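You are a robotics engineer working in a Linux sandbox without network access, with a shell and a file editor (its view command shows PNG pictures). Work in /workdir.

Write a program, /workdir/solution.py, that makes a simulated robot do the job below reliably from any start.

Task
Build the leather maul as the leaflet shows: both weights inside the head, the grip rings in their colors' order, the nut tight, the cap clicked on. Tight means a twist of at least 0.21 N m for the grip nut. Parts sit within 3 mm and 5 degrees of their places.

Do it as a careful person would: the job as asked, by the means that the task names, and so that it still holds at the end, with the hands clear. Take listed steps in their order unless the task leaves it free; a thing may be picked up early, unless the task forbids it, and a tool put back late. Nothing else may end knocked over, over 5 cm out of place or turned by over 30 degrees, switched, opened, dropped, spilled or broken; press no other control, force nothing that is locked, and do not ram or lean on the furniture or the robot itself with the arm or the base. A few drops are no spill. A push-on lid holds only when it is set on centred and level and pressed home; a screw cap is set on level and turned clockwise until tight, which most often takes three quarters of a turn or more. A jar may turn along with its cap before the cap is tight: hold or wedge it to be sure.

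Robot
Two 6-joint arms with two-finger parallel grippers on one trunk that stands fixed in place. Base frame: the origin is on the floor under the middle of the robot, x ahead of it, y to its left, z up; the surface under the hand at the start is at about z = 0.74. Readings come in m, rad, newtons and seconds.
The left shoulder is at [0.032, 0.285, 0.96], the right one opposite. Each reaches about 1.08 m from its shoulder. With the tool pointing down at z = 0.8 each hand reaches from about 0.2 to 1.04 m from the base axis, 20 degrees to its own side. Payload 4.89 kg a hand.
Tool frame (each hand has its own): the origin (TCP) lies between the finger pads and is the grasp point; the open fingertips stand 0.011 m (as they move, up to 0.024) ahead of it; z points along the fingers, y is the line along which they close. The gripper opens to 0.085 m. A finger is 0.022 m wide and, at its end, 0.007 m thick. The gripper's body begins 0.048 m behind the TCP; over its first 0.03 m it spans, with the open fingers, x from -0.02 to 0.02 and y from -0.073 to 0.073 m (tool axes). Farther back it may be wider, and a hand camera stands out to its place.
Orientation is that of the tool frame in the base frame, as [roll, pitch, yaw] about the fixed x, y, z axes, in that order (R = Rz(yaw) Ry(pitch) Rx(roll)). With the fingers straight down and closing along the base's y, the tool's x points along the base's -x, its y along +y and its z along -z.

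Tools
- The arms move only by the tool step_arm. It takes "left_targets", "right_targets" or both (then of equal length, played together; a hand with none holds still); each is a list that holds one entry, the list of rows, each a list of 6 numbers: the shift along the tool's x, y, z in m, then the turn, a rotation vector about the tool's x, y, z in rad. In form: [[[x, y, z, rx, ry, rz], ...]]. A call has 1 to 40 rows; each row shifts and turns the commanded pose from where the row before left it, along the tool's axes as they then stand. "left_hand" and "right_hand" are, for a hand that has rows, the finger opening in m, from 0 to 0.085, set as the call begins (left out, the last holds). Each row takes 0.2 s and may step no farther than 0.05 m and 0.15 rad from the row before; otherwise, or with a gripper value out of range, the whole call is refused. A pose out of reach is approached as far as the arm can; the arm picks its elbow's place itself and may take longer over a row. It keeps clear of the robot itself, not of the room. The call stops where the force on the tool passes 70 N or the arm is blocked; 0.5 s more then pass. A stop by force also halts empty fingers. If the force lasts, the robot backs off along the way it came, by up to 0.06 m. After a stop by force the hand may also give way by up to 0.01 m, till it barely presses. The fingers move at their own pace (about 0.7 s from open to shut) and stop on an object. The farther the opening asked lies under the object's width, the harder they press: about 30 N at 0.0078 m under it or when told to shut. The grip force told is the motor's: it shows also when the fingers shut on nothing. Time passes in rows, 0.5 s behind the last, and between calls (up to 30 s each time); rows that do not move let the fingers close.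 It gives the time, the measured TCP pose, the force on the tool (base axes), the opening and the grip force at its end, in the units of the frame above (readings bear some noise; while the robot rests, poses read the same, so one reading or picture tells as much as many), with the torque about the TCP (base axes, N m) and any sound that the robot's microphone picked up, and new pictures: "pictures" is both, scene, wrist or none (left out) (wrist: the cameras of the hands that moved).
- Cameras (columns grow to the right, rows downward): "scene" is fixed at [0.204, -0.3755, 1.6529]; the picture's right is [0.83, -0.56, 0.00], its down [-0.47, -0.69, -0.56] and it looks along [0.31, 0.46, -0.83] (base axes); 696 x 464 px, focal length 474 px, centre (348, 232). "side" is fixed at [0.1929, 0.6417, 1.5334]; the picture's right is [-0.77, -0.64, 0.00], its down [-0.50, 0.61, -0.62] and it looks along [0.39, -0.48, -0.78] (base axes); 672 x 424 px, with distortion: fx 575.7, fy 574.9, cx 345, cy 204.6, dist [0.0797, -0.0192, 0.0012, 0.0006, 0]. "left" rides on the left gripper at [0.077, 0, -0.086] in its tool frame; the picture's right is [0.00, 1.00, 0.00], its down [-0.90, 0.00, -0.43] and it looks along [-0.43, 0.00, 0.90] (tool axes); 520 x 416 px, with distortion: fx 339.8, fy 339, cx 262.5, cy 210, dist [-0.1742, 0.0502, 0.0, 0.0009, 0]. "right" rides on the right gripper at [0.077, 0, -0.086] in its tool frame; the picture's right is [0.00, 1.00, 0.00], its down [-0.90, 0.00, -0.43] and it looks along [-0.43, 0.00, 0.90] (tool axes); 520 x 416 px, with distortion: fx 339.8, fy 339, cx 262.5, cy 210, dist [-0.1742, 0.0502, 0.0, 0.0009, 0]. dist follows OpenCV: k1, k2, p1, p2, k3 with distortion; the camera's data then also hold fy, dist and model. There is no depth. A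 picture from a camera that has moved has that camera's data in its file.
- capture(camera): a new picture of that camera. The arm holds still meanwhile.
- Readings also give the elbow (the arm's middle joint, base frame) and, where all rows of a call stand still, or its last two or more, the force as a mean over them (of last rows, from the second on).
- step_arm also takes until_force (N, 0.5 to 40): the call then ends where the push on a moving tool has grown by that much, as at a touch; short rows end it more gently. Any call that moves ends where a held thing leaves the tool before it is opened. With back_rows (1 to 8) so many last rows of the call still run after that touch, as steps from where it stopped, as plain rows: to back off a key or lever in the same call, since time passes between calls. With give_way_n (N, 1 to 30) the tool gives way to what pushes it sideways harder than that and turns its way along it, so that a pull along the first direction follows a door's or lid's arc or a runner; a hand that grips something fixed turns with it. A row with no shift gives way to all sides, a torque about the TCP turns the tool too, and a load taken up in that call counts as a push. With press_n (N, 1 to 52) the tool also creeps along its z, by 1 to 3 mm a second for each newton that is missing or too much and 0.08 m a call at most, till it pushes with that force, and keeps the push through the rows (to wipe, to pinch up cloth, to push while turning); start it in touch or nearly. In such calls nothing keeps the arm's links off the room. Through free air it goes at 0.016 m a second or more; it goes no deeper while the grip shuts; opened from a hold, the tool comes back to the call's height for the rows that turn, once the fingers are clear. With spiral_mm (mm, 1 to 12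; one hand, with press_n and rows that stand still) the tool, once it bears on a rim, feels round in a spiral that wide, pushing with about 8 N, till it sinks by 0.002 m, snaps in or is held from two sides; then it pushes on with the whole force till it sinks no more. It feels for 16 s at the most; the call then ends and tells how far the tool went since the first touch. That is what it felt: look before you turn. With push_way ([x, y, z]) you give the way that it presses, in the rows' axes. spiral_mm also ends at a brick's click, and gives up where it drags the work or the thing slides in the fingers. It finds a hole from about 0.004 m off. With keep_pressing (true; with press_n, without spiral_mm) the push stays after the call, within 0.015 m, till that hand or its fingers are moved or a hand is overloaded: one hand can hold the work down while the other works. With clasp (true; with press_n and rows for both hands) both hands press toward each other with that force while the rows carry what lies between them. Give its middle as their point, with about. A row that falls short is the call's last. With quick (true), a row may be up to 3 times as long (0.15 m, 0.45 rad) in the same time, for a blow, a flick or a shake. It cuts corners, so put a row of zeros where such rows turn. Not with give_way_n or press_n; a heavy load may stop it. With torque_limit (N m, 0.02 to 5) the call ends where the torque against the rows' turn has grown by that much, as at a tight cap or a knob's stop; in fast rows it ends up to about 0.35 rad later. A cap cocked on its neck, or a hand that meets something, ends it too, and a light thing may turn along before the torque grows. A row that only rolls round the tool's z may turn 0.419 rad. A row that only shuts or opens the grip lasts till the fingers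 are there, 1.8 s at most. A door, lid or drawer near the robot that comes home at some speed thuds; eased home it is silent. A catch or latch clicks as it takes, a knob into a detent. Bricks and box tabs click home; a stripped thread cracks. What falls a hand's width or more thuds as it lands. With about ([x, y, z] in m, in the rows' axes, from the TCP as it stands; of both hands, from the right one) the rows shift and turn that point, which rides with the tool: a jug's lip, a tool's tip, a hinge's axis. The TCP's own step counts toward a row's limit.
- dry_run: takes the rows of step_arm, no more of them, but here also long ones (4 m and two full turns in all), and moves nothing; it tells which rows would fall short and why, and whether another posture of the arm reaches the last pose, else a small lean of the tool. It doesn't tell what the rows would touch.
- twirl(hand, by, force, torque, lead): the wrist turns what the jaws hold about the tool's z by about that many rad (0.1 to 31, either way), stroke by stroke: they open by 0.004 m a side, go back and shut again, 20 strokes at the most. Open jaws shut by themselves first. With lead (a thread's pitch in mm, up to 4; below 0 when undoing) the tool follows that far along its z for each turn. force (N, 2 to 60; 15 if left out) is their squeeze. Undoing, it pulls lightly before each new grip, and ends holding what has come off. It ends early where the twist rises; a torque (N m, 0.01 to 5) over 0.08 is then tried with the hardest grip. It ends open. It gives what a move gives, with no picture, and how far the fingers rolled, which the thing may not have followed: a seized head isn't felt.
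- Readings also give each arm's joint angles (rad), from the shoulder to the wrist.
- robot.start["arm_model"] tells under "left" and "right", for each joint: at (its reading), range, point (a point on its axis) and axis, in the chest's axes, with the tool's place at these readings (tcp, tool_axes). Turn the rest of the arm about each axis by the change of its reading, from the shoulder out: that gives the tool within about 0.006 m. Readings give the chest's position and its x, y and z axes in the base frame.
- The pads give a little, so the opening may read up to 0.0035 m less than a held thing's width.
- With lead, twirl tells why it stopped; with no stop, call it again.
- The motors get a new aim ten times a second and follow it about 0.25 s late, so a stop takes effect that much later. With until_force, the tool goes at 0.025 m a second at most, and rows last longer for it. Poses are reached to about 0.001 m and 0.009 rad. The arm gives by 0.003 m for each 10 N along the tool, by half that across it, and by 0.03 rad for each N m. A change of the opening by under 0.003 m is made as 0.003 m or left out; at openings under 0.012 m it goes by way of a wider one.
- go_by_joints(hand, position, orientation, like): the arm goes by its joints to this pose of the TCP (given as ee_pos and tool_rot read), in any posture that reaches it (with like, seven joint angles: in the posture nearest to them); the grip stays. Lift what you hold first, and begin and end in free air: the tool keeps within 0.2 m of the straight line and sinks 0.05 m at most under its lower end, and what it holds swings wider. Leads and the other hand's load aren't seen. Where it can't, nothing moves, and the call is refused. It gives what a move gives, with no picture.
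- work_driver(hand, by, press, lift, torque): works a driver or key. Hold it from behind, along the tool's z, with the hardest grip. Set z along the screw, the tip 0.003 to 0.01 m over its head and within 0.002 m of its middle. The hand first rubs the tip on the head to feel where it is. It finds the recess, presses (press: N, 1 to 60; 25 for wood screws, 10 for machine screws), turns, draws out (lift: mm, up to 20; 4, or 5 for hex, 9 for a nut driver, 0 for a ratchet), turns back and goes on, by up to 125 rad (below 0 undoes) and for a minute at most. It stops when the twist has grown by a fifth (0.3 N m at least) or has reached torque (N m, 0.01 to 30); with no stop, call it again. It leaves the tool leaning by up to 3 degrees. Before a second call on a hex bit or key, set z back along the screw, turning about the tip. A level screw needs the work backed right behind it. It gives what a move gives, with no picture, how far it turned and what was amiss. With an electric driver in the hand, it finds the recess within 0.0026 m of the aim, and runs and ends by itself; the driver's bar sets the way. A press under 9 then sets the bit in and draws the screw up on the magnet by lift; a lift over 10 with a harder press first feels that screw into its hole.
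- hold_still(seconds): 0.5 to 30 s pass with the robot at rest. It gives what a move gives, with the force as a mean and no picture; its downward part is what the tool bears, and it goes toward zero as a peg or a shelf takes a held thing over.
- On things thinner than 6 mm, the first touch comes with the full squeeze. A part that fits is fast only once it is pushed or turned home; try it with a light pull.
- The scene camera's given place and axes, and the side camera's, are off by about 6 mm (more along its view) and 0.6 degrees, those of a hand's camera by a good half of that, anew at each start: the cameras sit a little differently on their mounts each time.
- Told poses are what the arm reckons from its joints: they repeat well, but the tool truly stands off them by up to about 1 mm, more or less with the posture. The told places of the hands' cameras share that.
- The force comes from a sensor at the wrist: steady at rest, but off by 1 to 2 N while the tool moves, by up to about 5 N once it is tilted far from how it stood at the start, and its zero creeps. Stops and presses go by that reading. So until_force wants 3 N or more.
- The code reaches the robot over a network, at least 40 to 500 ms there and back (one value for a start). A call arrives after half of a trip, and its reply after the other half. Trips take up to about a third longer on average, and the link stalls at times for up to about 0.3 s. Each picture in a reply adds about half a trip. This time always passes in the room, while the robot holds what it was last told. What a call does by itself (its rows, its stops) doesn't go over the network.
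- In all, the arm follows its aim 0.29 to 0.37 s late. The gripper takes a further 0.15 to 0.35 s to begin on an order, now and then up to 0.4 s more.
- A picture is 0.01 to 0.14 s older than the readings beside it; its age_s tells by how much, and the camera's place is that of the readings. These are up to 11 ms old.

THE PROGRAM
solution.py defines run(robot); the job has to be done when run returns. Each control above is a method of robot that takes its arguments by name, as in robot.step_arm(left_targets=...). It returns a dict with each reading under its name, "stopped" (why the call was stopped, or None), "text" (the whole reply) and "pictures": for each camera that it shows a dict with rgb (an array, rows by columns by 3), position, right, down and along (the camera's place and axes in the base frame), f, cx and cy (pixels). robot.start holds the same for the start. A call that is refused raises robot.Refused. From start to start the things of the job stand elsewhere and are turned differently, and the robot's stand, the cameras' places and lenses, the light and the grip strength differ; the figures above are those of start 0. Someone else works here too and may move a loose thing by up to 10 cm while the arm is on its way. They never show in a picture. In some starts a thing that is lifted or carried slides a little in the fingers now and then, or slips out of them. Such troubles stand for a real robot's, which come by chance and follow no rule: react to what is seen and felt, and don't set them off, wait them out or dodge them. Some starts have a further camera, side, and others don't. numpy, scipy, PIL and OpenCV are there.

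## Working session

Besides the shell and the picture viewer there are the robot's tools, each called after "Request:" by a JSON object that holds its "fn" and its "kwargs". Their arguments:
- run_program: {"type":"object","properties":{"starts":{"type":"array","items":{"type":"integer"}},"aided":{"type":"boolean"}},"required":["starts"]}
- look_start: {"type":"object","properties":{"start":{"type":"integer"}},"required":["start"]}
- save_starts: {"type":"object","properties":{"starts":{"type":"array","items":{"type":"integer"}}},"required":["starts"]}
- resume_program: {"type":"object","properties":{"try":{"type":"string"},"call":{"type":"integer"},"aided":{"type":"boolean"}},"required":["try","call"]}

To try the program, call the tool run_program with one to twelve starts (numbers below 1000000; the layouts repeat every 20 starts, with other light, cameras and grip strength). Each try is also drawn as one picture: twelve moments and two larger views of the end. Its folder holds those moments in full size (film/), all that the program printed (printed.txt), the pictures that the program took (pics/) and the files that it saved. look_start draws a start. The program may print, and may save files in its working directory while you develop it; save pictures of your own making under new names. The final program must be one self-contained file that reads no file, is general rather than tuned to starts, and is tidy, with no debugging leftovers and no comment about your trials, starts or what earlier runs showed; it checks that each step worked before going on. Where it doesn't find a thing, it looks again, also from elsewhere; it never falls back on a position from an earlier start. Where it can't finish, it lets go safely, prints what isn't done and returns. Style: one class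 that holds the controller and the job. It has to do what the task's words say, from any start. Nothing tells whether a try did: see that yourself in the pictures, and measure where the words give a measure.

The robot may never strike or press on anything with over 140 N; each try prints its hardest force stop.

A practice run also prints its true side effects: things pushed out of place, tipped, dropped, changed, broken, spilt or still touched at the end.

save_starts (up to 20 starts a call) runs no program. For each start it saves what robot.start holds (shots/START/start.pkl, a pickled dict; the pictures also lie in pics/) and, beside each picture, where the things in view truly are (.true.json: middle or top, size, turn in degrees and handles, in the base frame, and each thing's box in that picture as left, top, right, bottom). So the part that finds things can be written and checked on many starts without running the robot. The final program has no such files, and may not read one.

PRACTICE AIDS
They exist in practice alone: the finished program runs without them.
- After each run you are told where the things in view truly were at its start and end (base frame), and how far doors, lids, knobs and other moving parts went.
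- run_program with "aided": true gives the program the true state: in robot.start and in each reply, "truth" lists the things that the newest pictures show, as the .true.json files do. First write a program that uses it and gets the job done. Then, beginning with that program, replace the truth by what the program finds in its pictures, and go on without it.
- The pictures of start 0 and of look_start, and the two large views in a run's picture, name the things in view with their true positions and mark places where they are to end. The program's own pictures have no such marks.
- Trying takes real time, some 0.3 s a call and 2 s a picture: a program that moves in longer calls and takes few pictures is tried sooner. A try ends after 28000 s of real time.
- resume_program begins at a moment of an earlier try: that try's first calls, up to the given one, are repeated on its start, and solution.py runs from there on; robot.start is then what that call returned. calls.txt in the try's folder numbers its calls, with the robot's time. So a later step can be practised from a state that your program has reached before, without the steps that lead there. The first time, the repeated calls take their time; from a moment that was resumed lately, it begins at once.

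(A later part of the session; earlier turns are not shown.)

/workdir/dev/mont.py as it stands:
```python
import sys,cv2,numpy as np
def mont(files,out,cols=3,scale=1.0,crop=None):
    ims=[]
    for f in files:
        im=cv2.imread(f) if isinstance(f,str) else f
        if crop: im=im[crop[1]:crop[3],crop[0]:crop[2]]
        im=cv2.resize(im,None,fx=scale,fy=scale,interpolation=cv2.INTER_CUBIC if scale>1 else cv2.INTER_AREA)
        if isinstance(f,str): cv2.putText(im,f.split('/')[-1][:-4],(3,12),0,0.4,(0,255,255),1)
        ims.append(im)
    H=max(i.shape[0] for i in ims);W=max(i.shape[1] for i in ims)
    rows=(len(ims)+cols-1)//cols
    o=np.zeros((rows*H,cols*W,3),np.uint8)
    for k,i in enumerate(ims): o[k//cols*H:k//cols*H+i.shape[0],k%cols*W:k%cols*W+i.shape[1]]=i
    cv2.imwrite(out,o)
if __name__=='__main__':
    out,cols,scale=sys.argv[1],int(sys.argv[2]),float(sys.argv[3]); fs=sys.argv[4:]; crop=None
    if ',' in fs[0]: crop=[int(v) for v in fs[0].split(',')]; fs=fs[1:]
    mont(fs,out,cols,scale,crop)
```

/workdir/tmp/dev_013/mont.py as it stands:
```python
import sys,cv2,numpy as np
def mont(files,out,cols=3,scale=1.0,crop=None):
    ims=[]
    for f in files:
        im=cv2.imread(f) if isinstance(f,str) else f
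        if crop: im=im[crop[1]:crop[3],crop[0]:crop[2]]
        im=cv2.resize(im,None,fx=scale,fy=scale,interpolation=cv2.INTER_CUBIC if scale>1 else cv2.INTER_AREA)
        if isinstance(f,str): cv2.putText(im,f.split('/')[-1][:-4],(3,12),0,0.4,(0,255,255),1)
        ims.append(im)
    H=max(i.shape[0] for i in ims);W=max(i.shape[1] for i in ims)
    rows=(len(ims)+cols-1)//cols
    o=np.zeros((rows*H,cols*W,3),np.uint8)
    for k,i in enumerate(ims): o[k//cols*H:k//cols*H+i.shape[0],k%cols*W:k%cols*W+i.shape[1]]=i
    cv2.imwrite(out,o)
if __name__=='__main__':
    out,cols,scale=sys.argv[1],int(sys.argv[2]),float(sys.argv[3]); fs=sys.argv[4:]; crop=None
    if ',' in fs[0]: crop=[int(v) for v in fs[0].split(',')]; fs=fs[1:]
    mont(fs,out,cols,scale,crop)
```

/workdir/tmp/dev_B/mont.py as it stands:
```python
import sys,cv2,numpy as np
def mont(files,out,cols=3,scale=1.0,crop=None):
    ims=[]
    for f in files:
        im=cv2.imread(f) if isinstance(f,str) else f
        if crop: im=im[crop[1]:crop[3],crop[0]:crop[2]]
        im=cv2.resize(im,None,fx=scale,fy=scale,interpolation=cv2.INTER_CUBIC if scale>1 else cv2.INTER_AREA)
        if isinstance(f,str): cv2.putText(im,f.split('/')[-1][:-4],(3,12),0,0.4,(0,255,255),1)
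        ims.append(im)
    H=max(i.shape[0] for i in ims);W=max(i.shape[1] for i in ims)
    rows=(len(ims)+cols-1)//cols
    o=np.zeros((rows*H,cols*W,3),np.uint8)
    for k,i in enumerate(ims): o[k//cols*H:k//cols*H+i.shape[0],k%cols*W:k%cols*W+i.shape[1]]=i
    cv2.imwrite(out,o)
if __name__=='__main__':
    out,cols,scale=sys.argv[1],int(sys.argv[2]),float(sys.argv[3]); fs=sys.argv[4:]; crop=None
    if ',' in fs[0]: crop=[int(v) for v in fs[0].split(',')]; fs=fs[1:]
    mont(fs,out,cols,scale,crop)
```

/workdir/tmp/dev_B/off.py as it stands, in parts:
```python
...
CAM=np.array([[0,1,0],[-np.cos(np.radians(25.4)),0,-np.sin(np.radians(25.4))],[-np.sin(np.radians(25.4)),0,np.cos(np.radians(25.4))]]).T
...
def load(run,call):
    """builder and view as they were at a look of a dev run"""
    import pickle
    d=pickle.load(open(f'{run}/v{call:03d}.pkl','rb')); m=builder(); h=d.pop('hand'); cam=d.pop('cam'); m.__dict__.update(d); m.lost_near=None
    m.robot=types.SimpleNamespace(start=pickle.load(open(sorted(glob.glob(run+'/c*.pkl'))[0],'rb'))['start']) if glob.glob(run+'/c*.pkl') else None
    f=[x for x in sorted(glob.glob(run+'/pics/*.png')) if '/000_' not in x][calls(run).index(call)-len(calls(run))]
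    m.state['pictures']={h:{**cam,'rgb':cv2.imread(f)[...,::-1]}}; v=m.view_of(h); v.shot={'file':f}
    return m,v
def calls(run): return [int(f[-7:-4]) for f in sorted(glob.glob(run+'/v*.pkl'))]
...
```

Request:
{"fn": "run_program", "kwargs": {"starts": [400,401,402,403,404,405,406,407,412,413,414,415], "aided": false}}

```text
start 400: the program ran to its end; ended at 969 s after 319 calls; force stops 0; side effects: none; picture: runs/034_start400/film.png
truly, at the start (base frame, m): maul core middle [0.495, -0.071, 0.863], turned -81.0 degrees; maul weight middle [0.554, 0.135, 0.762], turned -6.0 degrees; maul weight middle [0.539, 0.306, 0.762], turned -35.0 degrees; maul head middle [0.542, 0.423, 0.782], turned 48.0 degrees; brass collar middle [0.585, 0.063, 0.757], turned 27.0 degrees; black grip ring middle [0.741, 0.043, 0.759], turned -75.0 degrees; brown grip ring middle [0.58, -0.229, 0.759], turned -127.0 degrees; cream grip ring middle [0.751, -0.228, 0.759], turned -105.0 degrees; red grip ring middle [0.557, 0.187, 0.759], turned 98.0 degrees; red grip ring middle [0.71, -0.149, 0.759], turned 24.0 degrees; cream grip ring middle [0.585, -0.091, 0.759], turned -90.0 degrees; brown grip ring middle [0.657, 0.073, 0.759], turned -118.0 degrees; black grip ring middle [0.578, -0.29, 0.759], turned -72.0 degrees; pommel disc middle [0.742, 0.098, 0.757], turned 88.0 degrees; grip nut middle [0.659, 0.156, 0.759], turned 159.0 degrees; end cap middle [0.594, 0.274, 0.76], turned -129.0 degrees
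truly, at the end (base frame, m): maul core middle [0.497, -0.07, 0.863], turned -82.0 degrees; maul weight middle [0.497, -0.07, 0.77], turned 8.0 degrees; maul weight middle [0.497, -0.071, 0.79], turned 24.0 degrees; maul head middle [0.497, -0.07, 0.79], turned 78.0 degrees; brass collar middle [0.497, -0.07, 0.825], turned 56.0 degrees; black grip ring middle [0.497, -0.07, 0.931], turned -90.0 degrees; brown grip ring middle [0.497, -0.07, 0.85], turned -127.0 degrees; cream grip ring middle [0.497, -0.07, 0.864], turned -105.0 degrees; red grip ring middle [0.497, -0.07, 0.89], turned 113.0 degrees; red grip ring middle [0.497, -0.07, 0.877], turned 23.0 degrees; cream grip ring middle [0.497, -0.07, 0.904], turned -110.0 degrees; brown grip ring middle [0.497, -0.07, 0.917], turned -119.0 degrees; black grip ring middle [0.497, -0.07, 0.837], turned -62.0 degrees; pommel disc middle [0.497, -0.07, 0.943], turned 102.0 degrees; grip nut middle [0.497, -0.07, 0.955], turned 113.0 degrees; end cap middle [0.497, -0.07, 0.973], turned -144.0 degrees

start 401: the program ran to its end; ended at 1194 s after 395 calls; force stops 0; side effects: none; picture: runs/034_start401/film.png
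truly, at the start (base frame, m): maul core middle [0.511, 0.051, 0.863], turned -177.0 degrees; maul weight middle [0.525, -0.036, 0.762], turned 103.0 degrees; maul weight middle [0.495, 0.255, 0.762], turned 173.0 degrees; maul head middle [0.564, 0.355, 0.782], turned 68.0 degrees; brass collar middle [0.671, 0.198, 0.757], turned -169.0 degrees; black grip ring middle [0.596, 0.076, 0.759], turned -25.0 degrees; brown grip ring middle [0.552, -0.361, 0.759], turned 102.0 degrees; cream grip ring middle [0.696, -0.359, 0.759], turned -151.0 degrees; red grip ring middle [0.567, -0.155, 0.759], turned 76.0 degrees; red grip ring middle [0.649, -0.243, 0.759], turned 165.0 degrees; cream grip ring middle [0.519, -0.092, 0.759], turned -99.0 degrees; brown grip ring middle [0.754, -0.111, 0.759], turned 30.0 degrees; black grip ring middle [0.612, -0.303, 0.759], turned 149.0 degrees; pommel disc middle [0.709, 0.104, 0.757], turned -64.0 degrees; grip nut middle [0.663, 0.256, 0.759], turned -48.0 degrees; end cap middle [0.744, 0.01, 0.76], turned -141.0 degrees
truly, at the end (base frame, m): maul core middle [0.511, 0.05, 0.863], turned 180.0 degrees; maul weight middle [0.511, 0.05, 0.79], turned 70.0 degrees; maul weight middle [0.511, 0.05, 0.77], turned -144.0 degrees; maul head middle [0.511, 0.05, 0.79], turned 121.0 degrees; brass collar middle [0.511, 0.051, 0.825], turned 145.0 degrees; black grip ring middle [0.511, 0.05, 0.837], turned -70.0 degrees; brown grip ring middle [0.511, 0.05, 0.917], turned 100.0 degrees; cream grip ring middle [0.511, 0.05, 0.904], turned -167.0 degrees; red grip ring middle [0.511, 0.05, 0.89], turned 73.0 degrees; red grip ring middle [0.511, 0.05, 0.877], turned 163.0 degrees; cream grip ring middle [0.511, 0.051, 0.863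], turned -91.0 degrees; brown grip ring middle [0.511, 0.05, 0.85], turned 57.0 degrees; black grip ring middle [0.511, 0.05, 0.931], turned 146.0 degrees; pommel disc middle [0.511, 0.051, 0.943], turned -67.0 degrees; grip nut middle [0.511, 0.05, 0.955], turned -122.0 degrees; end cap middle [0.511, 0.05, 0.973], turned -128.0 degrees

start 402: the program ran to its end; ended at 1237 s after 383 calls; force stops 0; side effects: none; picture: runs/034_start402/film.png
truly, at the start (base frame, m): maul core middle [0.63, -0.118, 0.863], turned -104.0 degrees; maul weight middle [0.565, 0.07, 0.762], turned 84.0 degrees; maul weight middle [0.587, 0.258, 0.762], turned 47.0 degrees; maul head middle [0.558, 0.367, 0.782], turned -99.0 degrees; brass collar middle [0.702, -0.103, 0.757], turned -8.0 degrees; black grip ring middle [0.732, -0.003, 0.759], turned -135.0 degrees; brown grip ring middle [0.556, -0.224, 0.759], turned 129.0 degrees; cream grip ring middle [0.733, -0.338, 0.759], turned 68.0 degrees; red grip ring middle [0.553, -0.145, 0.759], turned -105.0 degrees; red grip ring middle [0.785, -0.272, 0.759], turned -32.0 degrees; cream grip ring middle [0.57, -0.043, 0.759], turned 176.0 degrees; brown grip ring middle [0.768, 0.065, 0.759], turned -23.0 degrees; black grip ring middle [0.624, -0.263, 0.759], turned 61.0 degrees; pommel disc middle [0.796, 0.232, 0.757], turned 7.0 degrees; grip nut middle [0.686, 0.111, 0.759], turned 95.0 degrees; end cap middle [0.836, -0.065, 0.76], turned 9.0 degrees
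truly, at the end (base frame, m): maul core middle [0.633, -0.122, 0.863], turned -103.0 degrees; maul weight middle [0.634, -0.121, 0.77], turned 55.0 degrees; maul weight middle [0.634, -0.122, 0.79], turned 108.0 degrees; maul head middle [0.634, -0.122, 0.79], turned -68.0 degrees; brass collar middle [0.634, -0.122, 0.825], turned 10.0 degrees; black grip ring middle [0.633, -0.122, 0.931], turned -135.0 degrees; brown grip ring middle [0.634, -0.122, 0.917], turned 130.0 degrees; cream grip ring middle [0.634, -0.121, 0.864], turned 90.0 degrees; red grip ring middle [0.634, -0.122, 0.89], turned -113.0 degrees; red grip ring middle [0.634, -0.122, 0.877], turned -26.0 degrees; cream grip ring middle [0.634, -0.122, 0.904], turned 168.0 degrees; brown grip ring middle [0.634, -0.122, 0.85], turned 7.0 degrees; black grip ring middle [0.634, -0.122, 0.837], turned 31.0 degrees; pommel disc middle [0.634, -0.122, 0.943], turned 7.0 degrees; grip nut middle [0.633, -0.122, 0.955], turned 37.0 degrees; end cap middle [0.633, -0.122, 0.973], turned 9.0 degrees

start 403: the program ran to its end; ended at 1109 s after 332 calls; force stops 0; side effects: none; picture: runs/034_start403/film.png
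truly, at the start (base frame, m): maul core middle [0.605, 0.075, 0.863], turned -46.0 degrees; maul weight middle [0.572, 0.181, 0.762], turned -69.0 degrees; maul weight middle [0.593, 0.262, 0.762], turned 115.0 degrees; maul head middle [0.666, 0.341, 0.782], turned 158.0 degrees; brass collar middle [0.73, 0.109, 0.757], turned -28.0 degrees; black grip ring middle [0.691, -0.02, 0.759], turned -111.0 degrees; brown grip ring middle [0.583, -0.291, 0.759], turned 100.0 degrees; cream grip ring middle [0.762, -0.255, 0.759], turned 107.0 degrees; red grip ring middle [0.607, -0.1, 0.759], turned -161.0 degrees; red grip ring middle [0.783, -0.326, 0.759], turned -91.0 degrees; cream grip ring middle [0.603, -0.01, 0.759], turned 179.0 degrees; brown grip ring middle [0.707, 0.04, 0.759], turned -73.0 degrees; black grip ring middle [0.593, -0.2, 0.759], turned 12.0 degrees; pommel disc middle [0.71, 0.255, 0.757], turned -90.0 degrees; grip nut middle [0.816, 0.17, 0.759], turned 59.0 degrees; end cap middle [0.82, 0.253, 0.76], turned -153.0 degrees
truly, at the end (base frame, m): maul core middle [0.606, 0.075, 0.863], turned -47.0 degrees; maul weight middle [0.607, 0.075, 0.77], turned -9.0 degrees; maul weight middle [0.607, 0.075, 0.79], turned -155.0 degrees; maul head middle [0.607, 0.074, 0.79], turned -158.0 degrees; brass collar middle [0.607, 0.075, 0.825], turned -43.0 degrees; black grip ring middle [0.607, 0.075, 0.931], turned -111.0 degrees; brown grip ring middle [0.607, 0.075, 0.85], turned 69.0 degrees; cream grip ring middle [0.607, 0.075, 0.864], turned 89.0 degrees; red grip ring middle [0.607, 0.075, 0.891], turned -165.0 degrees; red grip ring middle [0.607, 0.075, 0.877], turned -91.0 degrees; cream grip ring middle [0.607, 0.075, 0.904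], turned 165.0 degrees; brown grip ring middle [0.607, 0.075, 0.917], turned -75.0 degrees; black grip ring middle [0.606, 0.075, 0.837], turned -33.0 degrees; pommel disc middle [0.607, 0.075, 0.943], turned -91.0 degrees; grip nut middle [0.606, 0.075, 0.955], turned 18.0 degrees; end cap middle [0.606, 0.075, 0.973], turned -180.0 degrees

start 404: the program ran to its end; ended at 1197 s after 378 calls; force stops 0; side effects: none; picture: runs/034_start404/film.png
truly, at the start (base frame, m): maul core middle [0.632, -0.011, 0.863], turned 26.0 degrees; maul weight middle [0.625, 0.067, 0.762], turned 55.0 degrees; maul weight middle [0.586, 0.249, 0.762], turned 28.0 degrees; maul head middle [0.653, 0.352, 0.782], turned -104.0 degrees; brass collar middle [0.727, 0.253, 0.757], turned -56.0 degrees; black grip ring middle [0.714, 0.093, 0.759], turned 143.0 degrees; brown grip ring middle [0.523, -0.224, 0.755], turned -17.0 degrees; cream grip ring middle [0.717, -0.334, 0.759], turned -8.0 degrees; red grip ring middle [0.563, -0.098, 0.759], turned 16.0 degrees; red grip ring middle [0.725, -0.228, 0.759], turned 96.0 degrees; cream grip ring middle [0.555, -0.153, 0.759], turned -76.0 degrees; brown grip ring middle [0.762, -0.053, 0.759], turned -52.0 degrees; black grip ring middle [0.585, -0.34, 0.759], turned 51.0 degrees; pommel disc middle [0.712, 0.015, 0.757], turned -32.0 degrees; grip nut middle [0.791, 0.138, 0.759], turned 81.0 degrees; end cap middle [0.828, 0.016, 0.76], turned -65.0 degrees
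truly, at the end (base frame, m): maul core middle [0.63, -0.011, 0.863], turned 24.0 degrees; maul weight middle [0.631, -0.011, 0.79], turned 70.0 degrees; maul weight middle [0.63, -0.011, 0.77], turned 103.0 degrees; maul head middle [0.63, -0.01, 0.79], turned -75.0 degrees; brass collar middle [0.631, -0.011, 0.825], turned -57.0 degrees; black grip ring middle [0.631, -0.011, 0.931], turned 141.0 degrees; brown grip ring middle [0.631, -0.011, 0.917], turned -76.0 degrees; cream grip ring middle [0.631, -0.011, 0.864], turned 0.0 degrees; red grip ring middle [0.631, -0.011, 0.89], turned -2.0 degrees; red grip ring middle [0.631, -0.011, 0.877], turned 109.0 degrees; cream grip ring middle [0.63, -0.011, 0.904], turned -77.0 degrees; brown grip ring middle [0.631, -0.011, 0.85], turned -39.0 degrees; black grip ring middle [0.631, -0.011, 0.837], turned 21.0 degrees; pommel disc middle [0.63, -0.011, 0.943], turned -19.0 degrees; grip nut middle [0.63, -0.011, 0.955], turned 11.0 degrees; end cap middle [0.63, -0.011, 0.973], turned -21.0 degrees

start 405: the program ran to its end; ended at 1103 s after 366 calls; force stops 0; side effects: none; picture: runs/034_start405/film.png
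truly, at the start (base frame, m): maul core middle [0.596, -0.092, 0.863], turned 170.0 degrees; maul weight middle [0.577, -0.008, 0.762], turned -7.0 degrees; maul weight middle [0.574, 0.168, 0.762], turned 63.0 degrees; maul head middle [0.606, 0.311, 0.782], turned 75.0 degrees; brass collar middle [0.698, -0.062, 0.757], turned 93.0 degrees; black grip ring middle [0.67, 0.101, 0.759], turned 124.0 degrees; brown grip ring middle [0.573, -0.427, 0.759], turned 131.0 degrees; cream grip ring middle [0.763, -0.288, 0.759], turned 135.0 degrees; red grip ring middle [0.522, -0.209, 0.755], turned -50.0 degrees; red grip ring middle [0.712, -0.441, 0.759], turned -83.0 degrees; cream grip ring middle [0.62, -0.268, 0.759], turned -83.0 degrees; brown grip ring middle [0.827, 0.029, 0.759], turned -81.0 degrees; black grip ring middle [0.628, -0.354, 0.759], turned 83.0 degrees; pommel disc middle [0.729, 0.004, 0.757], turned -115.0 degrees; grip nut middle [0.696, -0.179, 0.759], turned -81.0 degrees; end cap middle [0.746, -0.115, 0.76], turned 122.0 degrees
truly, at the end (base frame, m): maul core middle [0.594, -0.093, 0.863], turned 168.0 degrees; maul weight middle [0.594, -0.093, 0.77], turned 24.0 degrees; maul weight middle [0.594, -0.093, 0.79], turned 92.0 degrees; maul head middle [0.594, -0.093, 0.79], turned 118.0 degrees; brass collar middle [0.595, -0.093, 0.825], turned 91.0 degrees; black grip ring middle [0.594, -0.093, 0.837], turned 144.0 degrees; brown grip ring middle [0.594, -0.092, 0.917], turned 132.0 degrees; cream grip ring middle [0.594, -0.093, 0.904], turned 102.0 degrees; red grip ring middle [0.594, -0.093, 0.89], turned -1.0 degrees; red grip ring middle [0.594, -0.093, 0.877], turned -91.0 degrees; cream grip ring middle [0.594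, -0.093, 0.864], turned -91.0 degrees; brown grip ring middle [0.594, -0.093, 0.85], turned -127.0 degrees; black grip ring middle [0.594, -0.093, 0.931], turned 80.0 degrees; pommel disc middle [0.594, -0.093, 0.943], turned -118.0 degrees; grip nut middle [0.594, -0.093, 0.955], turned -144.0 degrees; end cap middle [0.594, -0.093, 0.973], turned 122.0 degrees

start 406: the program ran to its end; ended at 1044 s after 317 calls; force stops 0; side effects: none; picture: runs/034_start406/film.png
truly, at the start (base frame, m): maul core middle [0.583, 0.134, 0.863], turned 163.0 degrees; maul weight middle [0.56, 0.217, 0.762], turned 32.0 degrees; maul weight middle [0.538, 0.271, 0.762], turned -138.0 degrees; maul head middle [0.562, 0.365, 0.782], turned -49.0 degrees; brass collar middle [0.783, 0.198, 0.757], turned -105.0 degrees; black grip ring middle [0.745, -0.158, 0.759], turned -95.0 degrees; brown grip ring middle [0.567, -0.215, 0.759], turned 53.0 degrees; cream grip ring middle [0.708, -0.237, 0.759], turned 40.0 degrees; red grip ring middle [0.547, -0.112, 0.759], turned -130.0 degrees; red grip ring middle [0.709, -0.351, 0.759], turned 25.0 degrees; cream grip ring middle [0.604, -0.126, 0.759], turned -13.0 degrees; brown grip ring middle [0.829, -0.044, 0.759], turned -85.0 degrees; black grip ring middle [0.654, -0.313, 0.759], turned -101.0 degrees; pommel disc middle [0.802, 0.097, 0.757], turned -56.0 degrees; grip nut middle [0.726, 0.106, 0.759], turned -112.0 degrees; end cap middle [0.71, -0.022, 0.76], turned 103.0 degrees
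truly, at the end (base frame, m): maul core middle [0.583, 0.135, 0.863], turned 163.0 degrees; maul weight middle [0.583, 0.134, 0.77], turned 61.0 degrees; maul weight middle [0.583, 0.134, 0.79], turned -63.0 degrees; maul head middle [0.583, 0.135, 0.79], turned -5.0 degrees; brass collar middle [0.583, 0.135, 0.825], turned -136.0 degrees; black grip ring middle [0.583, 0.135, 0.931], turned -111.0 degrees; brown grip ring middle [0.583, 0.135, 0.85], turned 23.0 degrees; cream grip ring middle [0.583, 0.135, 0.864], turned 35.0 degrees; red grip ring middle [0.583, 0.135, 0.891], turned -135.0 degrees; red grip ring middle [0.583, 0.134, 0.877], turned 20.0 degrees; cream grip ring middle [0.583, 0.135, 0.904], turned -17.0 degrees; brown grip ring middle [0.583, 0.135, 0.917], turned -146.0 degrees; black grip ring middle [0.583, 0.135, 0.837], turned -125.0 degrees; pommel disc middle [0.583, 0.135, 0.943], turned -57.0 degrees; grip nut middle [0.583, 0.135, 0.955], turned -157.0 degrees; end cap middle [0.583, 0.135, 0.973], turned 119.0 degrees

start 407: the program ran to its end; ended at 1309 s after 365 calls; force stops 0; side effects: none; picture: runs/034_start407/film.png
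truly, at the start (base frame, m): maul core middle [0.44, -0.143, 0.756], turned -102.0 degrees; maul weight middle [0.656, 0.102, 0.762], turned -136.0 degrees; maul weight middle [0.642, 0.216, 0.762], turned -90.0 degrees; maul head middle [0.726, 0.355, 0.782], turned 97.0 degrees; brass collar middle [0.756, -0.026, 0.757], turned -88.0 degrees; black grip ring middle [0.816, 0.148, 0.759], turned -149.0 degrees; brown grip ring middle [0.644, -0.262, 0.759], turned 123.0 degrees; cream grip ring middle [0.789, -0.376, 0.759], turned -127.0 degrees; red grip ring middle [0.597, 0.121, 0.759], turned -79.0 degrees; red grip ring middle [0.814, -0.284, 0.759], turned 17.0 degrees; cream grip ring middle [0.68, -0.056, 0.759], turned -158.0 degrees; brown grip ring middle [0.866, -0.172, 0.759], turned -47.0 degrees; black grip ring middle [0.698, -0.401, 0.759], turned 151.0 degrees; pommel disc middle [0.722, 0.051, 0.757], turned -156.0 degrees; grip nut middle [0.738, 0.199, 0.759], turned -138.0 degrees; end cap middle [0.812, -0.12, 0.76], turned 129.0 degrees
truly, at the end (base frame, m): maul core middle [0.717, -0.174, 0.863], turned -103.0 degrees; maul weight middle [0.717, -0.175, 0.77], turned -107.0 degrees; maul weight middle [0.717, -0.175, 0.79], turned -46.0 degrees; maul head middle [0.717, -0.174, 0.79], turned 127.0 degrees; brass collar middle [0.717, -0.175, 0.825], turned -139.0 degrees; black grip ring middle [0.717, -0.174, 0.931], turned -120.0 degrees; brown grip ring middle [0.717, -0.175, 0.85], turned 93.0 degrees; cream grip ring middle [0.717, -0.175, 0.864], turned -117.0 degrees; red grip ring middle [0.716, -0.174, 0.891], turned 1.0 degrees; red grip ring middle [0.716, -0.174, 0.877], turned 10.0 degrees; cream grip ring middle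 [0.716, -0.174, 0.904], turned -161.0 degrees; brown grip ring middle [0.716, -0.174, 0.917], turned -17.0 degrees; black grip ring middle [0.717, -0.174, 0.837], turned -150.0 degrees; pommel disc middle [0.716, -0.174, 0.943], turned -157.0 degrees; grip nut middle [0.717, -0.174, 0.955], turned -105.0 degrees; end cap middle [0.717, -0.174, 0.973], turned 129.0 degrees

start 412: the program ran to its end; ended at 1102 s after 333 calls; force stops 0; side effects: none; picture: runs/034_start412/film.png
truly, at the start (base frame, m): maul core middle [0.711, 0.061, 0.863], turned 170.0 degrees; maul weight middle [0.651, 0.196, 0.762], turned 50.0 degrees; maul weight middle [0.706, 0.233, 0.762], turned -47.0 degrees; maul head middle [0.659, 0.356, 0.782], turned -71.0 degrees; brass collar middle [0.896, 0.194, 0.757], turned 119.0 degrees; black grip ring middle [0.867, 0.019, 0.759], turned -37.0 degrees; brown grip ring middle [0.64, -0.282, 0.759], turned -41.0 degrees; cream grip ring middle [0.814, -0.341, 0.759], turned 159.0 degrees; red grip ring middle [0.706, -0.097, 0.759], turned -124.0 degrees; red grip ring middle [0.863, -0.237, 0.759], turned 115.0 degrees; cream grip ring middle [0.687, -0.16, 0.759], turned 130.0 degrees; brown grip ring middle [0.855, -0.176, 0.759], turned -29.0 degrees; black grip ring middle [0.725, -0.352, 0.759], turned 73.0 degrees; pommel disc middle [0.799, 0.018, 0.757], turned -123.0 degrees; grip nut middle [0.828, 0.23, 0.759], turned 104.0 degrees; end cap middle [0.903, 0.075, 0.76], turned -46.0 degrees
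truly, at the end (base frame, m): maul core middle [0.712, 0.059, 0.863], turned 170.0 degrees; maul weight middle [0.712, 0.059, 0.77], turned 35.0 degrees; maul weight middle [0.712, 0.059, 0.79], turned -46.0 degrees; maul head middle [0.712, 0.059, 0.79], turned -132.0 degrees; brass collar middle [0.712, 0.059, 0.825], turned 164.0 degrees; black grip ring middle [0.712, 0.06, 0.931], turned -38.0 degrees; brown grip ring middle [0.712, 0.059, 0.85], turned -71.0 degrees; cream grip ring middle [0.712, 0.059, 0.904], turned 161.0 degrees; red grip ring middle [0.712, 0.06, 0.89], turned -152.0 degrees; red grip ring middle [0.712, 0.059, 0.877], turned 115.0 degrees; cream grip ring middle [0.712, 0.059, 0.864], turned 152.0 degrees; brown grip ring middle [0.712, 0.06, 0.917], turned -30.0 degrees; black grip ring middle [0.712, 0.059, 0.837], turned 88.0 degrees; pommel disc middle [0.712, 0.06, 0.943], turned -109.0 degrees; grip nut middle [0.712, 0.059, 0.955], turned 47.0 degrees; end cap middle [0.712, 0.059, 0.973], turned -97.0 degrees

start 413: the program ran to its end; ended at 1054 s after 337 calls; force stops 0; side effects: none; picture: runs/034_start413/film.png
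truly, at the start (base frame, m): maul core middle [0.621, 0.032, 0.863], turned 46.0 degrees; maul weight middle [0.632, 0.118, 0.762], turned 122.0 degrees; maul weight middle [0.599, 0.24, 0.762], turned 88.0 degrees; maul head middle [0.593, 0.307, 0.782], turned 50.0 degrees; brass collar middle [0.854, -0.113, 0.757], turned 156.0 degrees; black grip ring middle [0.82, -0.035, 0.759], turned 130.0 degrees; brown grip ring middle [0.622, -0.332, 0.759], turned -133.0 degrees; cream grip ring middle [0.79, -0.328, 0.759], turned -163.0 degrees; red grip ring middle [0.662, -0.081, 0.759], turned -149.0 degrees; red grip ring middle [0.774, -0.192, 0.759], turned -73.0 degrees; cream grip ring middle [0.621, -0.139, 0.759], turned -164.0 degrees; brown grip ring middle [0.833, -0.176, 0.759], turned 80.0 degrees; black grip ring middle [0.691, -0.224, 0.759], turned -10.0 degrees; pommel disc middle [0.846, 0.241, 0.757], turned -110.0 degrees; grip nut middle [0.706, 0.022, 0.759], turned 32.0 degrees; end cap middle [0.823, 0.069, 0.76], turned 152.0 degrees
truly, at the end (base frame, m): maul core middle [0.622, 0.03, 0.863], turned 46.0 degrees; maul weight middle [0.622, 0.03, 0.77], turned 151.0 degrees; maul weight middle [0.622, 0.03, 0.79], turned 163.0 degrees; maul head middle [0.622, 0.03, 0.79], turned 79.0 degrees; brass collar middle [0.622, 0.03, 0.825], turned -172.0 degrees; black grip ring middle [0.622, 0.03, 0.931], turned 130.0 degrees; brown grip ring middle [0.622, 0.03, 0.85], turned -163.0 degrees; cream grip ring middle [0.622, 0.03, 0.864], turned -154.0 degrees; red grip ring middle [0.622, 0.03, 0.891], turned -149.0 degrees; red grip ring middle [0.622, 0.03, 0.877], turned -75.0 degrees; cream grip ring middle [0.622, 0.03, 0.904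], turned -165.0 degrees; brown grip ring middle [0.622, 0.03, 0.917], turned 79.0 degrees; black grip ring middle [0.621, 0.03, 0.837], turned 4.0 degrees; pommel disc middle [0.622, 0.03, 0.943], turned -110.0 degrees; grip nut middle [0.622, 0.03, 0.955], turned -25.0 degrees; end cap middle [0.622, 0.03, 0.973], turned 136.0 degrees

start 414: the program ran to its end; ended at 1037 s after 366 calls; force stops 0; side effects: none; picture: runs/034_start414/film.png
truly, at the start (base frame, m): maul core middle [0.56, 0.024, 0.863], turned -54.0 degrees; maul weight middle [0.604, 0.095, 0.762], turned 79.0 degrees; maul weight middle [0.503, 0.212, 0.754], turned 93.0 degrees; maul head middle [0.557, 0.298, 0.782], turned -173.0 degrees; brass collar middle [0.764, 0.125, 0.757], turned 117.0 degrees; black grip ring middle [0.691, 0.063, 0.759], turned -40.0 degrees; brown grip ring middle [0.626, -0.332, 0.759], turned -90.0 degrees; cream grip ring middle [0.764, -0.239, 0.759], turned 154.0 degrees; red grip ring middle [0.624, 0.159, 0.759], turned 39.0 degrees; red grip ring middle [0.744, -0.392, 0.759], turned -78.0 degrees; cream grip ring middle [0.606, -0.184, 0.759], turned -11.0 degrees; brown grip ring middle [0.758, -0.172, 0.759], turned -11.0 degrees; black grip ring middle [0.641, -0.413, 0.759], turned -59.0 degrees; pommel disc middle [0.814, 0.188, 0.757], turned 5.0 degrees; grip nut middle [0.705, 0.002, 0.759], turned -6.0 degrees; end cap middle [0.753, -0.047, 0.76], turned 89.0 degrees
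truly, at the end (base frame, m): maul core middle [0.563, 0.024, 0.863], turned -56.0 degrees; maul weight middle [0.564, 0.024, 0.77], turned 48.0 degrees; maul weight middle [0.563, 0.024, 0.79], turned 25.0 degrees; maul head middle [0.563, 0.024, 0.79], turned -160.0 degrees; brass collar middle [0.563, 0.024, 0.825], turned 86.0 degrees; black grip ring middle [0.564, 0.024, 0.931], turned -43.0 degrees; brown grip ring middle [0.563, 0.024, 0.85], turned -91.0 degrees; cream grip ring middle [0.564, 0.024, 0.904], turned 154.0 degrees; red grip ring middle [0.564, 0.024, 0.89], turned 42.0 degrees; red grip ring middle [0.564, 0.024, 0.877], turned -72.0 degrees; cream grip ring middle [0.564, 0.024, 0.864], turned -7.0 degrees; brown grip ring middle [0.564, 0.024, 0.917], turned -13.0 degrees; black grip ring middle [0.563, 0.024, 0.837], turned -91.0 degrees; pommel disc middle [0.564, 0.024, 0.943], turned 4.0 degrees; grip nut middle [0.563, 0.024, 0.955], turned -77.0 degrees; end cap middle [0.563, 0.024, 0.973], turned 105.0 degrees

start 415: the program ran to its end; ended at 1046 s after 332 calls; force stops 0; side effects: none; picture: runs/034_start415/film.png
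truly, at the start (base frame, m): maul core middle [0.604, 0.175, 0.863], turned 115.0 degrees; maul weight middle [0.56, 0.056, 0.762], turned -168.0 degrees; maul weight middle [0.625, 0.295, 0.762], turned -90.0 degrees; maul head middle [0.571, 0.445, 0.782], turned 126.0 degrees; brass collar middle [0.716, 0.206, 0.757], turned 11.0 degrees; black grip ring middle [0.809, -0.122, 0.759], turned 59.0 degrees; brown grip ring middle [0.579, -0.208, 0.759], turned -180.0 degrees; cream grip ring middle [0.718, -0.141, 0.759], turned -16.0 degrees; red grip ring middle [0.631, 0.02, 0.759], turned -27.0 degrees; red grip ring middle [0.799, -0.204, 0.759], turned -161.0 degrees; cream grip ring middle [0.522, -0.109, 0.755], turned -50.0 degrees; brown grip ring middle [0.832, 0.176, 0.759], turned 127.0 degrees; black grip ring middle [0.597, -0.259, 0.759], turned 167.0 degrees; pommel disc middle [0.729, 0.107, 0.757], turned 104.0 degrees; grip nut middle [0.677, 0.306, 0.759], turned -172.0 degrees; end cap middle [0.779, 0.014, 0.76], turned -158.0 degrees
truly, at the end (base frame, m): maul core middle [0.605, 0.175, 0.863], turned 115.0 degrees; maul weight middle [0.605, 0.175, 0.77], turned -122.0 degrees; maul weight middle [0.605, 0.175, 0.79], turned -135.0 degrees; maul head middle [0.605, 0.175, 0.79], turned 141.0 degrees; brass collar middle [0.606, 0.175, 0.825], turned -3.0 degrees; black grip ring middle [0.606, 0.175, 0.931], turned 58.0 degrees; brown grip ring middle [0.605, 0.175, 0.85], turned 150.0 degrees; cream grip ring middle [0.606, 0.175, 0.864], turned 2.0 degrees; red grip ring middle [0.606, 0.175, 0.891], turned -31.0 degrees; red grip ring middle [0.606, 0.175, 0.877], turned -148.0 degrees; cream grip ring middle [0.606, 0.175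, 0.904], turned -86.0 degrees; brown grip ring middle [0.606, 0.175, 0.917], turned 127.0 degrees; black grip ring middle [0.605, 0.175, 0.837], turned 127.0 degrees; pommel disc middle [0.605, 0.175, 0.943], turned 104.0 degrees; grip nut middle [0.605, 0.175, 0.955], turned 143.0 degrees; end cap middle [0.605, 0.175, 0.973], turned -144.0 degrees
```

```bash
cd /workdir && cat > tmp/events.py <<'E'
"""rough timeline of a final-build try from the places of its hand pictures"""
import sys,glob,json,numpy as np
sys.path.insert(0,'/workdir/dev')
from off import CAM
for run in sys.argv[1:]:
    out=[]
    for f in sorted(glob.glob(run+'/pics/*.json')):
        if '/000_' in f or 'true' in f: continue
        c=json.load(open(f)); A=np.array([c['right'],c['down'],c['along']]).T@CAM.T
        p=np.array(c['position'])-A@[0.077,0,-0.086]; lean=np.degrees(np.arctan2(A[2,0],-A[2,2]))
        n=f.split('/')[-1][:3]
        if abs(p[2]-1.052)<0.004 and abs(lean-15)<2: out.append('S'+n)
        elif p[2]<0.80 : out.append('p')
    s=' '.join(out); print(run[-8:],open(run+'/printed.txt').read().strip(),s.split(' ',8)[-1],'| picks',out.count('p'),'twirls',open(run+'/calls.txt').read().count('twirl'),'refused',open(run+'/calls.txt').read().count('hold_still'))
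E
python3 tmp/events.py runs/034_start4*
```

```text
start400  p p p p p p p p p p p p p S288 p | picks 14 twirls 6 refused 0
start401  p p p p p p p p p p p p p S289 p | picks 14 twirls 8 refused 0
start402  p p p S113 S115 p S129 S132 p p p p p S231 S233 p p p p p p S331 S333 p S352 p | picks 17 twirls 6 refused 0
start403  p p p p p p p p p p p p p S291 p S361 S363 p | picks 15 twirls 6 refused 0
start404  p p p p p p p p p p p p p p S302 p p | picks 16 twirls 7 refused 0
start405  p p p p p p S159 S161 p S178 S180 p p p p p p p p p S332 p | picks 17 twirls 6 refused 0
start406  p p p p p p p p p p p p p S287 p | picks 14 twirls 6 refused 0
start407  p p p p S126 S128 p p p p p p p p p p p S323 p p | picks 17 twirls 6 refused 0
start412  p p p p p p p p p p p p p S287 p p | picks 15 twirls 6 refused 0
start413  p p p p p p p p p p p p p S289 p | picks 14 twirls 6 refused 0
start414  p p S070 S072 p S086 S089 p p p p p p p p p p p p S318 p | picks 16 twirls 6 refused 0
start415  p p p p p p p p p p p p p p S303 p | picks 15 twirls 6 refused 0
```

View /workdir/runs/034_start401/film.png

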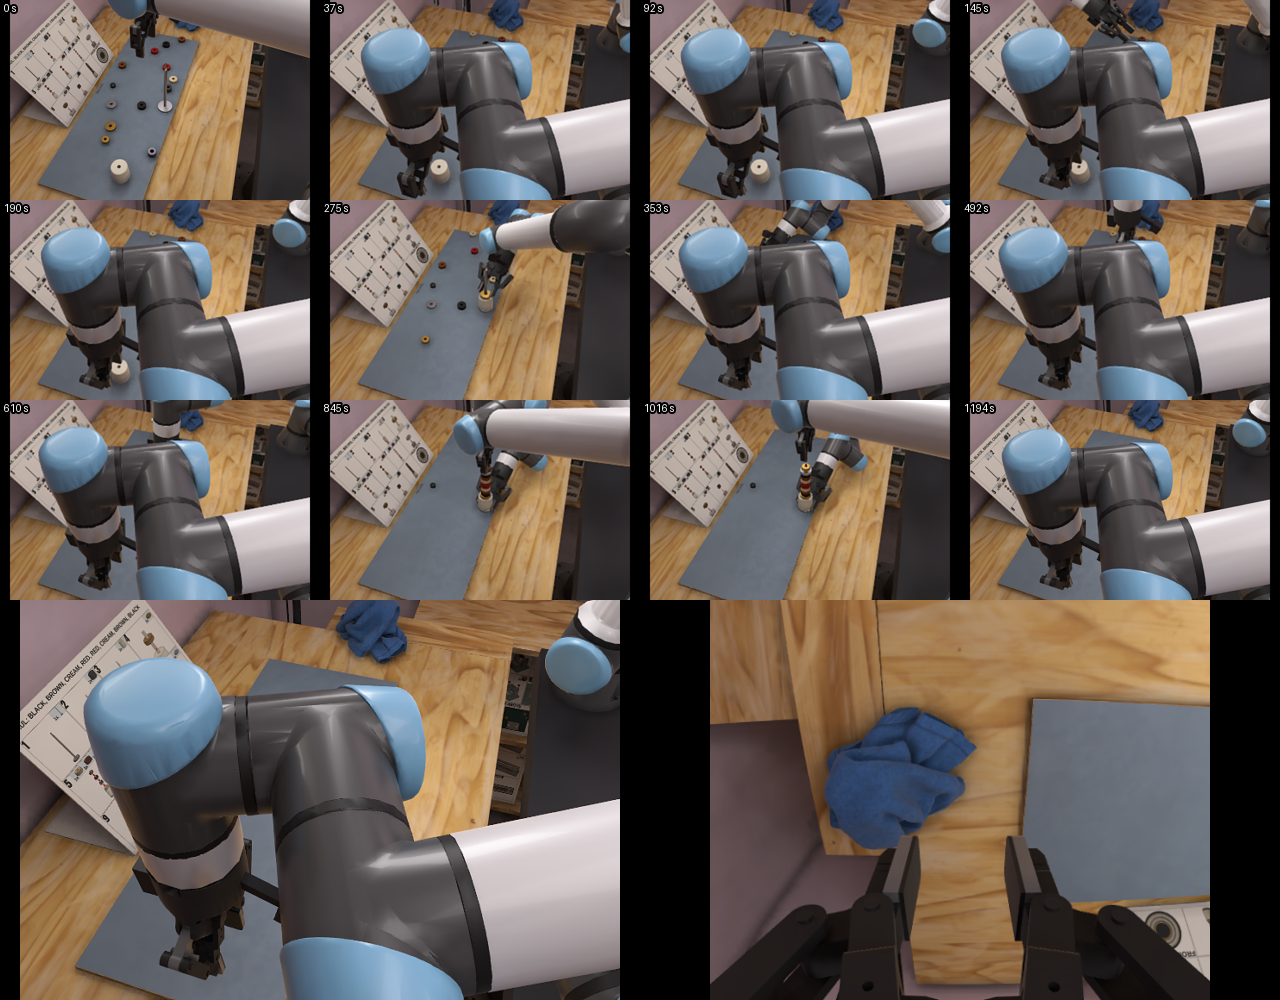

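```bash
cd /workdir && cat > tmp/around.py <<'E'
import sys,glob; sys.path.insert(0,'/workdir/dev')
from mont import mont
import cv2
fs=[]
for a in sys.argv[1:]:
    r,n=a.split(':'); P=sorted(f for f in glob.glob(f'/workdir/runs/*_start{r}/pics/*.png') if '/000_' not in f)
    i=[f.split('/')[-1][:3] for f in P].index(n)
    for f in P[i-3:i+2]:
        im=cv2.imread(f); cv2.putText(im,r+' '+f.split('/')[-1][:-4],(5,30),0,1,(0,255,255),2); fs.append(im)
mont(fs,'/workdir/tmp/m.png',5,0.45)
E
python3 tmp/around.py 402:113 402:129 402:231 402:331 403:361 405:159 405:178 407:126 414:070 414:086
```

```text
(no output)
```

View /workdir/tmp/m.png

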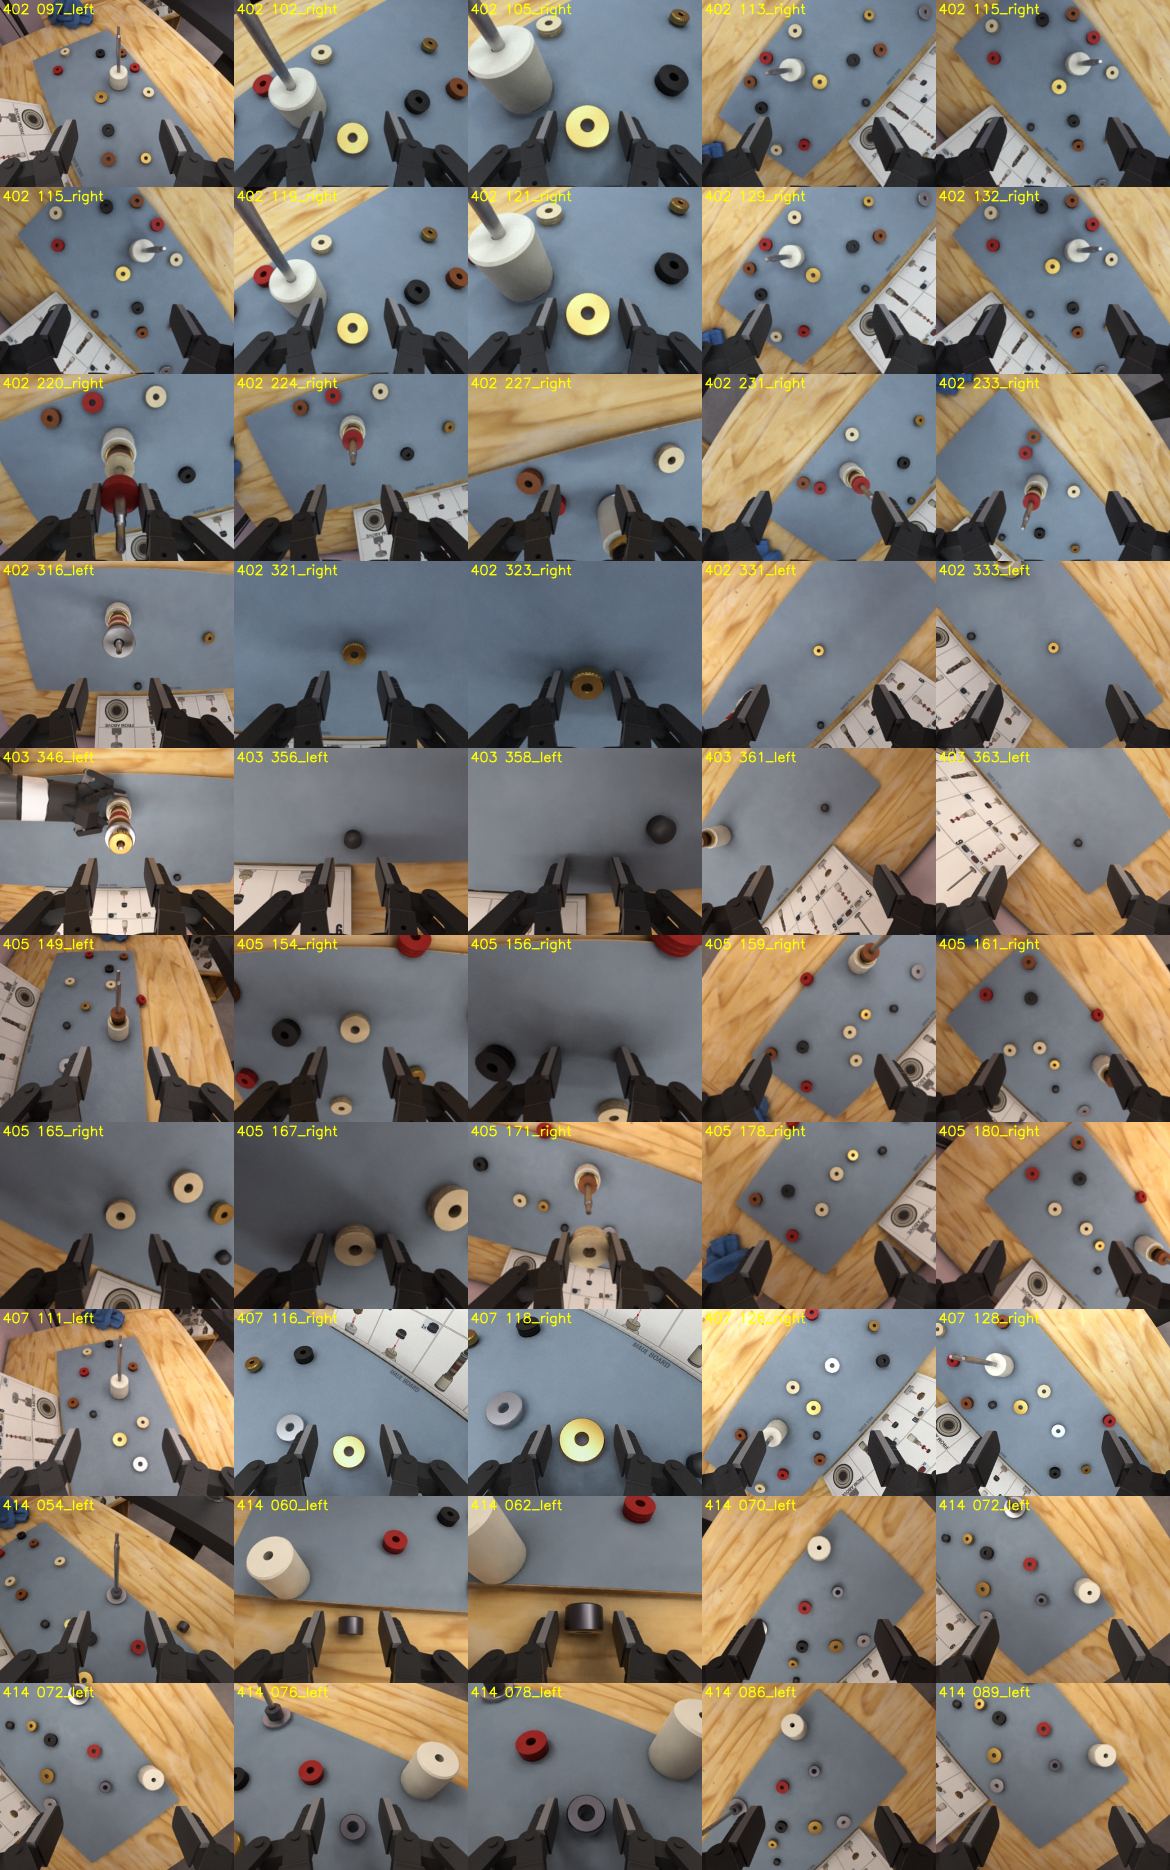

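```bash
cd /workdir && python3 - <<'E'
import sys,glob,json,numpy as np
sys.path.insert(0,'/workdir/dev')
from off import CAM
from mont import mont
run='runs/034_start405'; fs=[]
for f in sorted(glob.glob(run+'/pics/*.json')):
    n=int(f.split('/')[-1][:3])
    if 150<n<200:
        c=json.load(open(f)); A=np.array([c['right'],c['down'],c['along']]).T@CAM.T
        print(n,(np.array(c['position'])-A@[0.077,0,-0.086]).round(3)); 
        if 160<n<192: fs.append(f[:-4]+'png')
mont(fs,'tmp/m.png',3,1.0)
E
awk 'NR>=122 && NR<=158 {printf "%s:%.1f ", $1, $2-p} {p=$2}' runs/034_start405/calls.txt
```

```text
154 [ 0.62 -0.27  0.84]
156 [ 0.62 -0.27  0.78]
159 [ 0.62 -0.27  1.05]
161 [ 0.62 -0.27  1.05]
165 [ 0.76 -0.29  0.84]
167 [ 0.76 -0.29  0.78]
171 [ 0.61 -0.09  1.03]
178 [ 0.72 -0.33  1.05]
180 [ 0.73 -0.33  1.05]
184 [ 0.7  -0.24  0.84]
186 [ 0.7  -0.24  0.78]
190 [ 0.61 -0.09  1.03]
193 [ 0.6  -0.09  0.93]
197 [ 0.61 -0.09  1.03]
122:9.4 123:1.0 124:3.6 125:1.0 126:2.3 127:2.4 128:0.9 129:3.9 130:1.0 131:2.9 132:8.5 133:1.0 134:3.9 135:0.9 136:1.6 137:2.2 138:3.8 139:1.0 140:5.7 141:3.4 142:2.2 143:1.1 144:2.8 145:0.9 146:3.9 147:0.9 148:2.9 149:8.6 150:0.9 151:3.8 152:0.9 153:1.4 154:1.7 155:3.2 156:0.9 157:1.5 158:4.1 
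```

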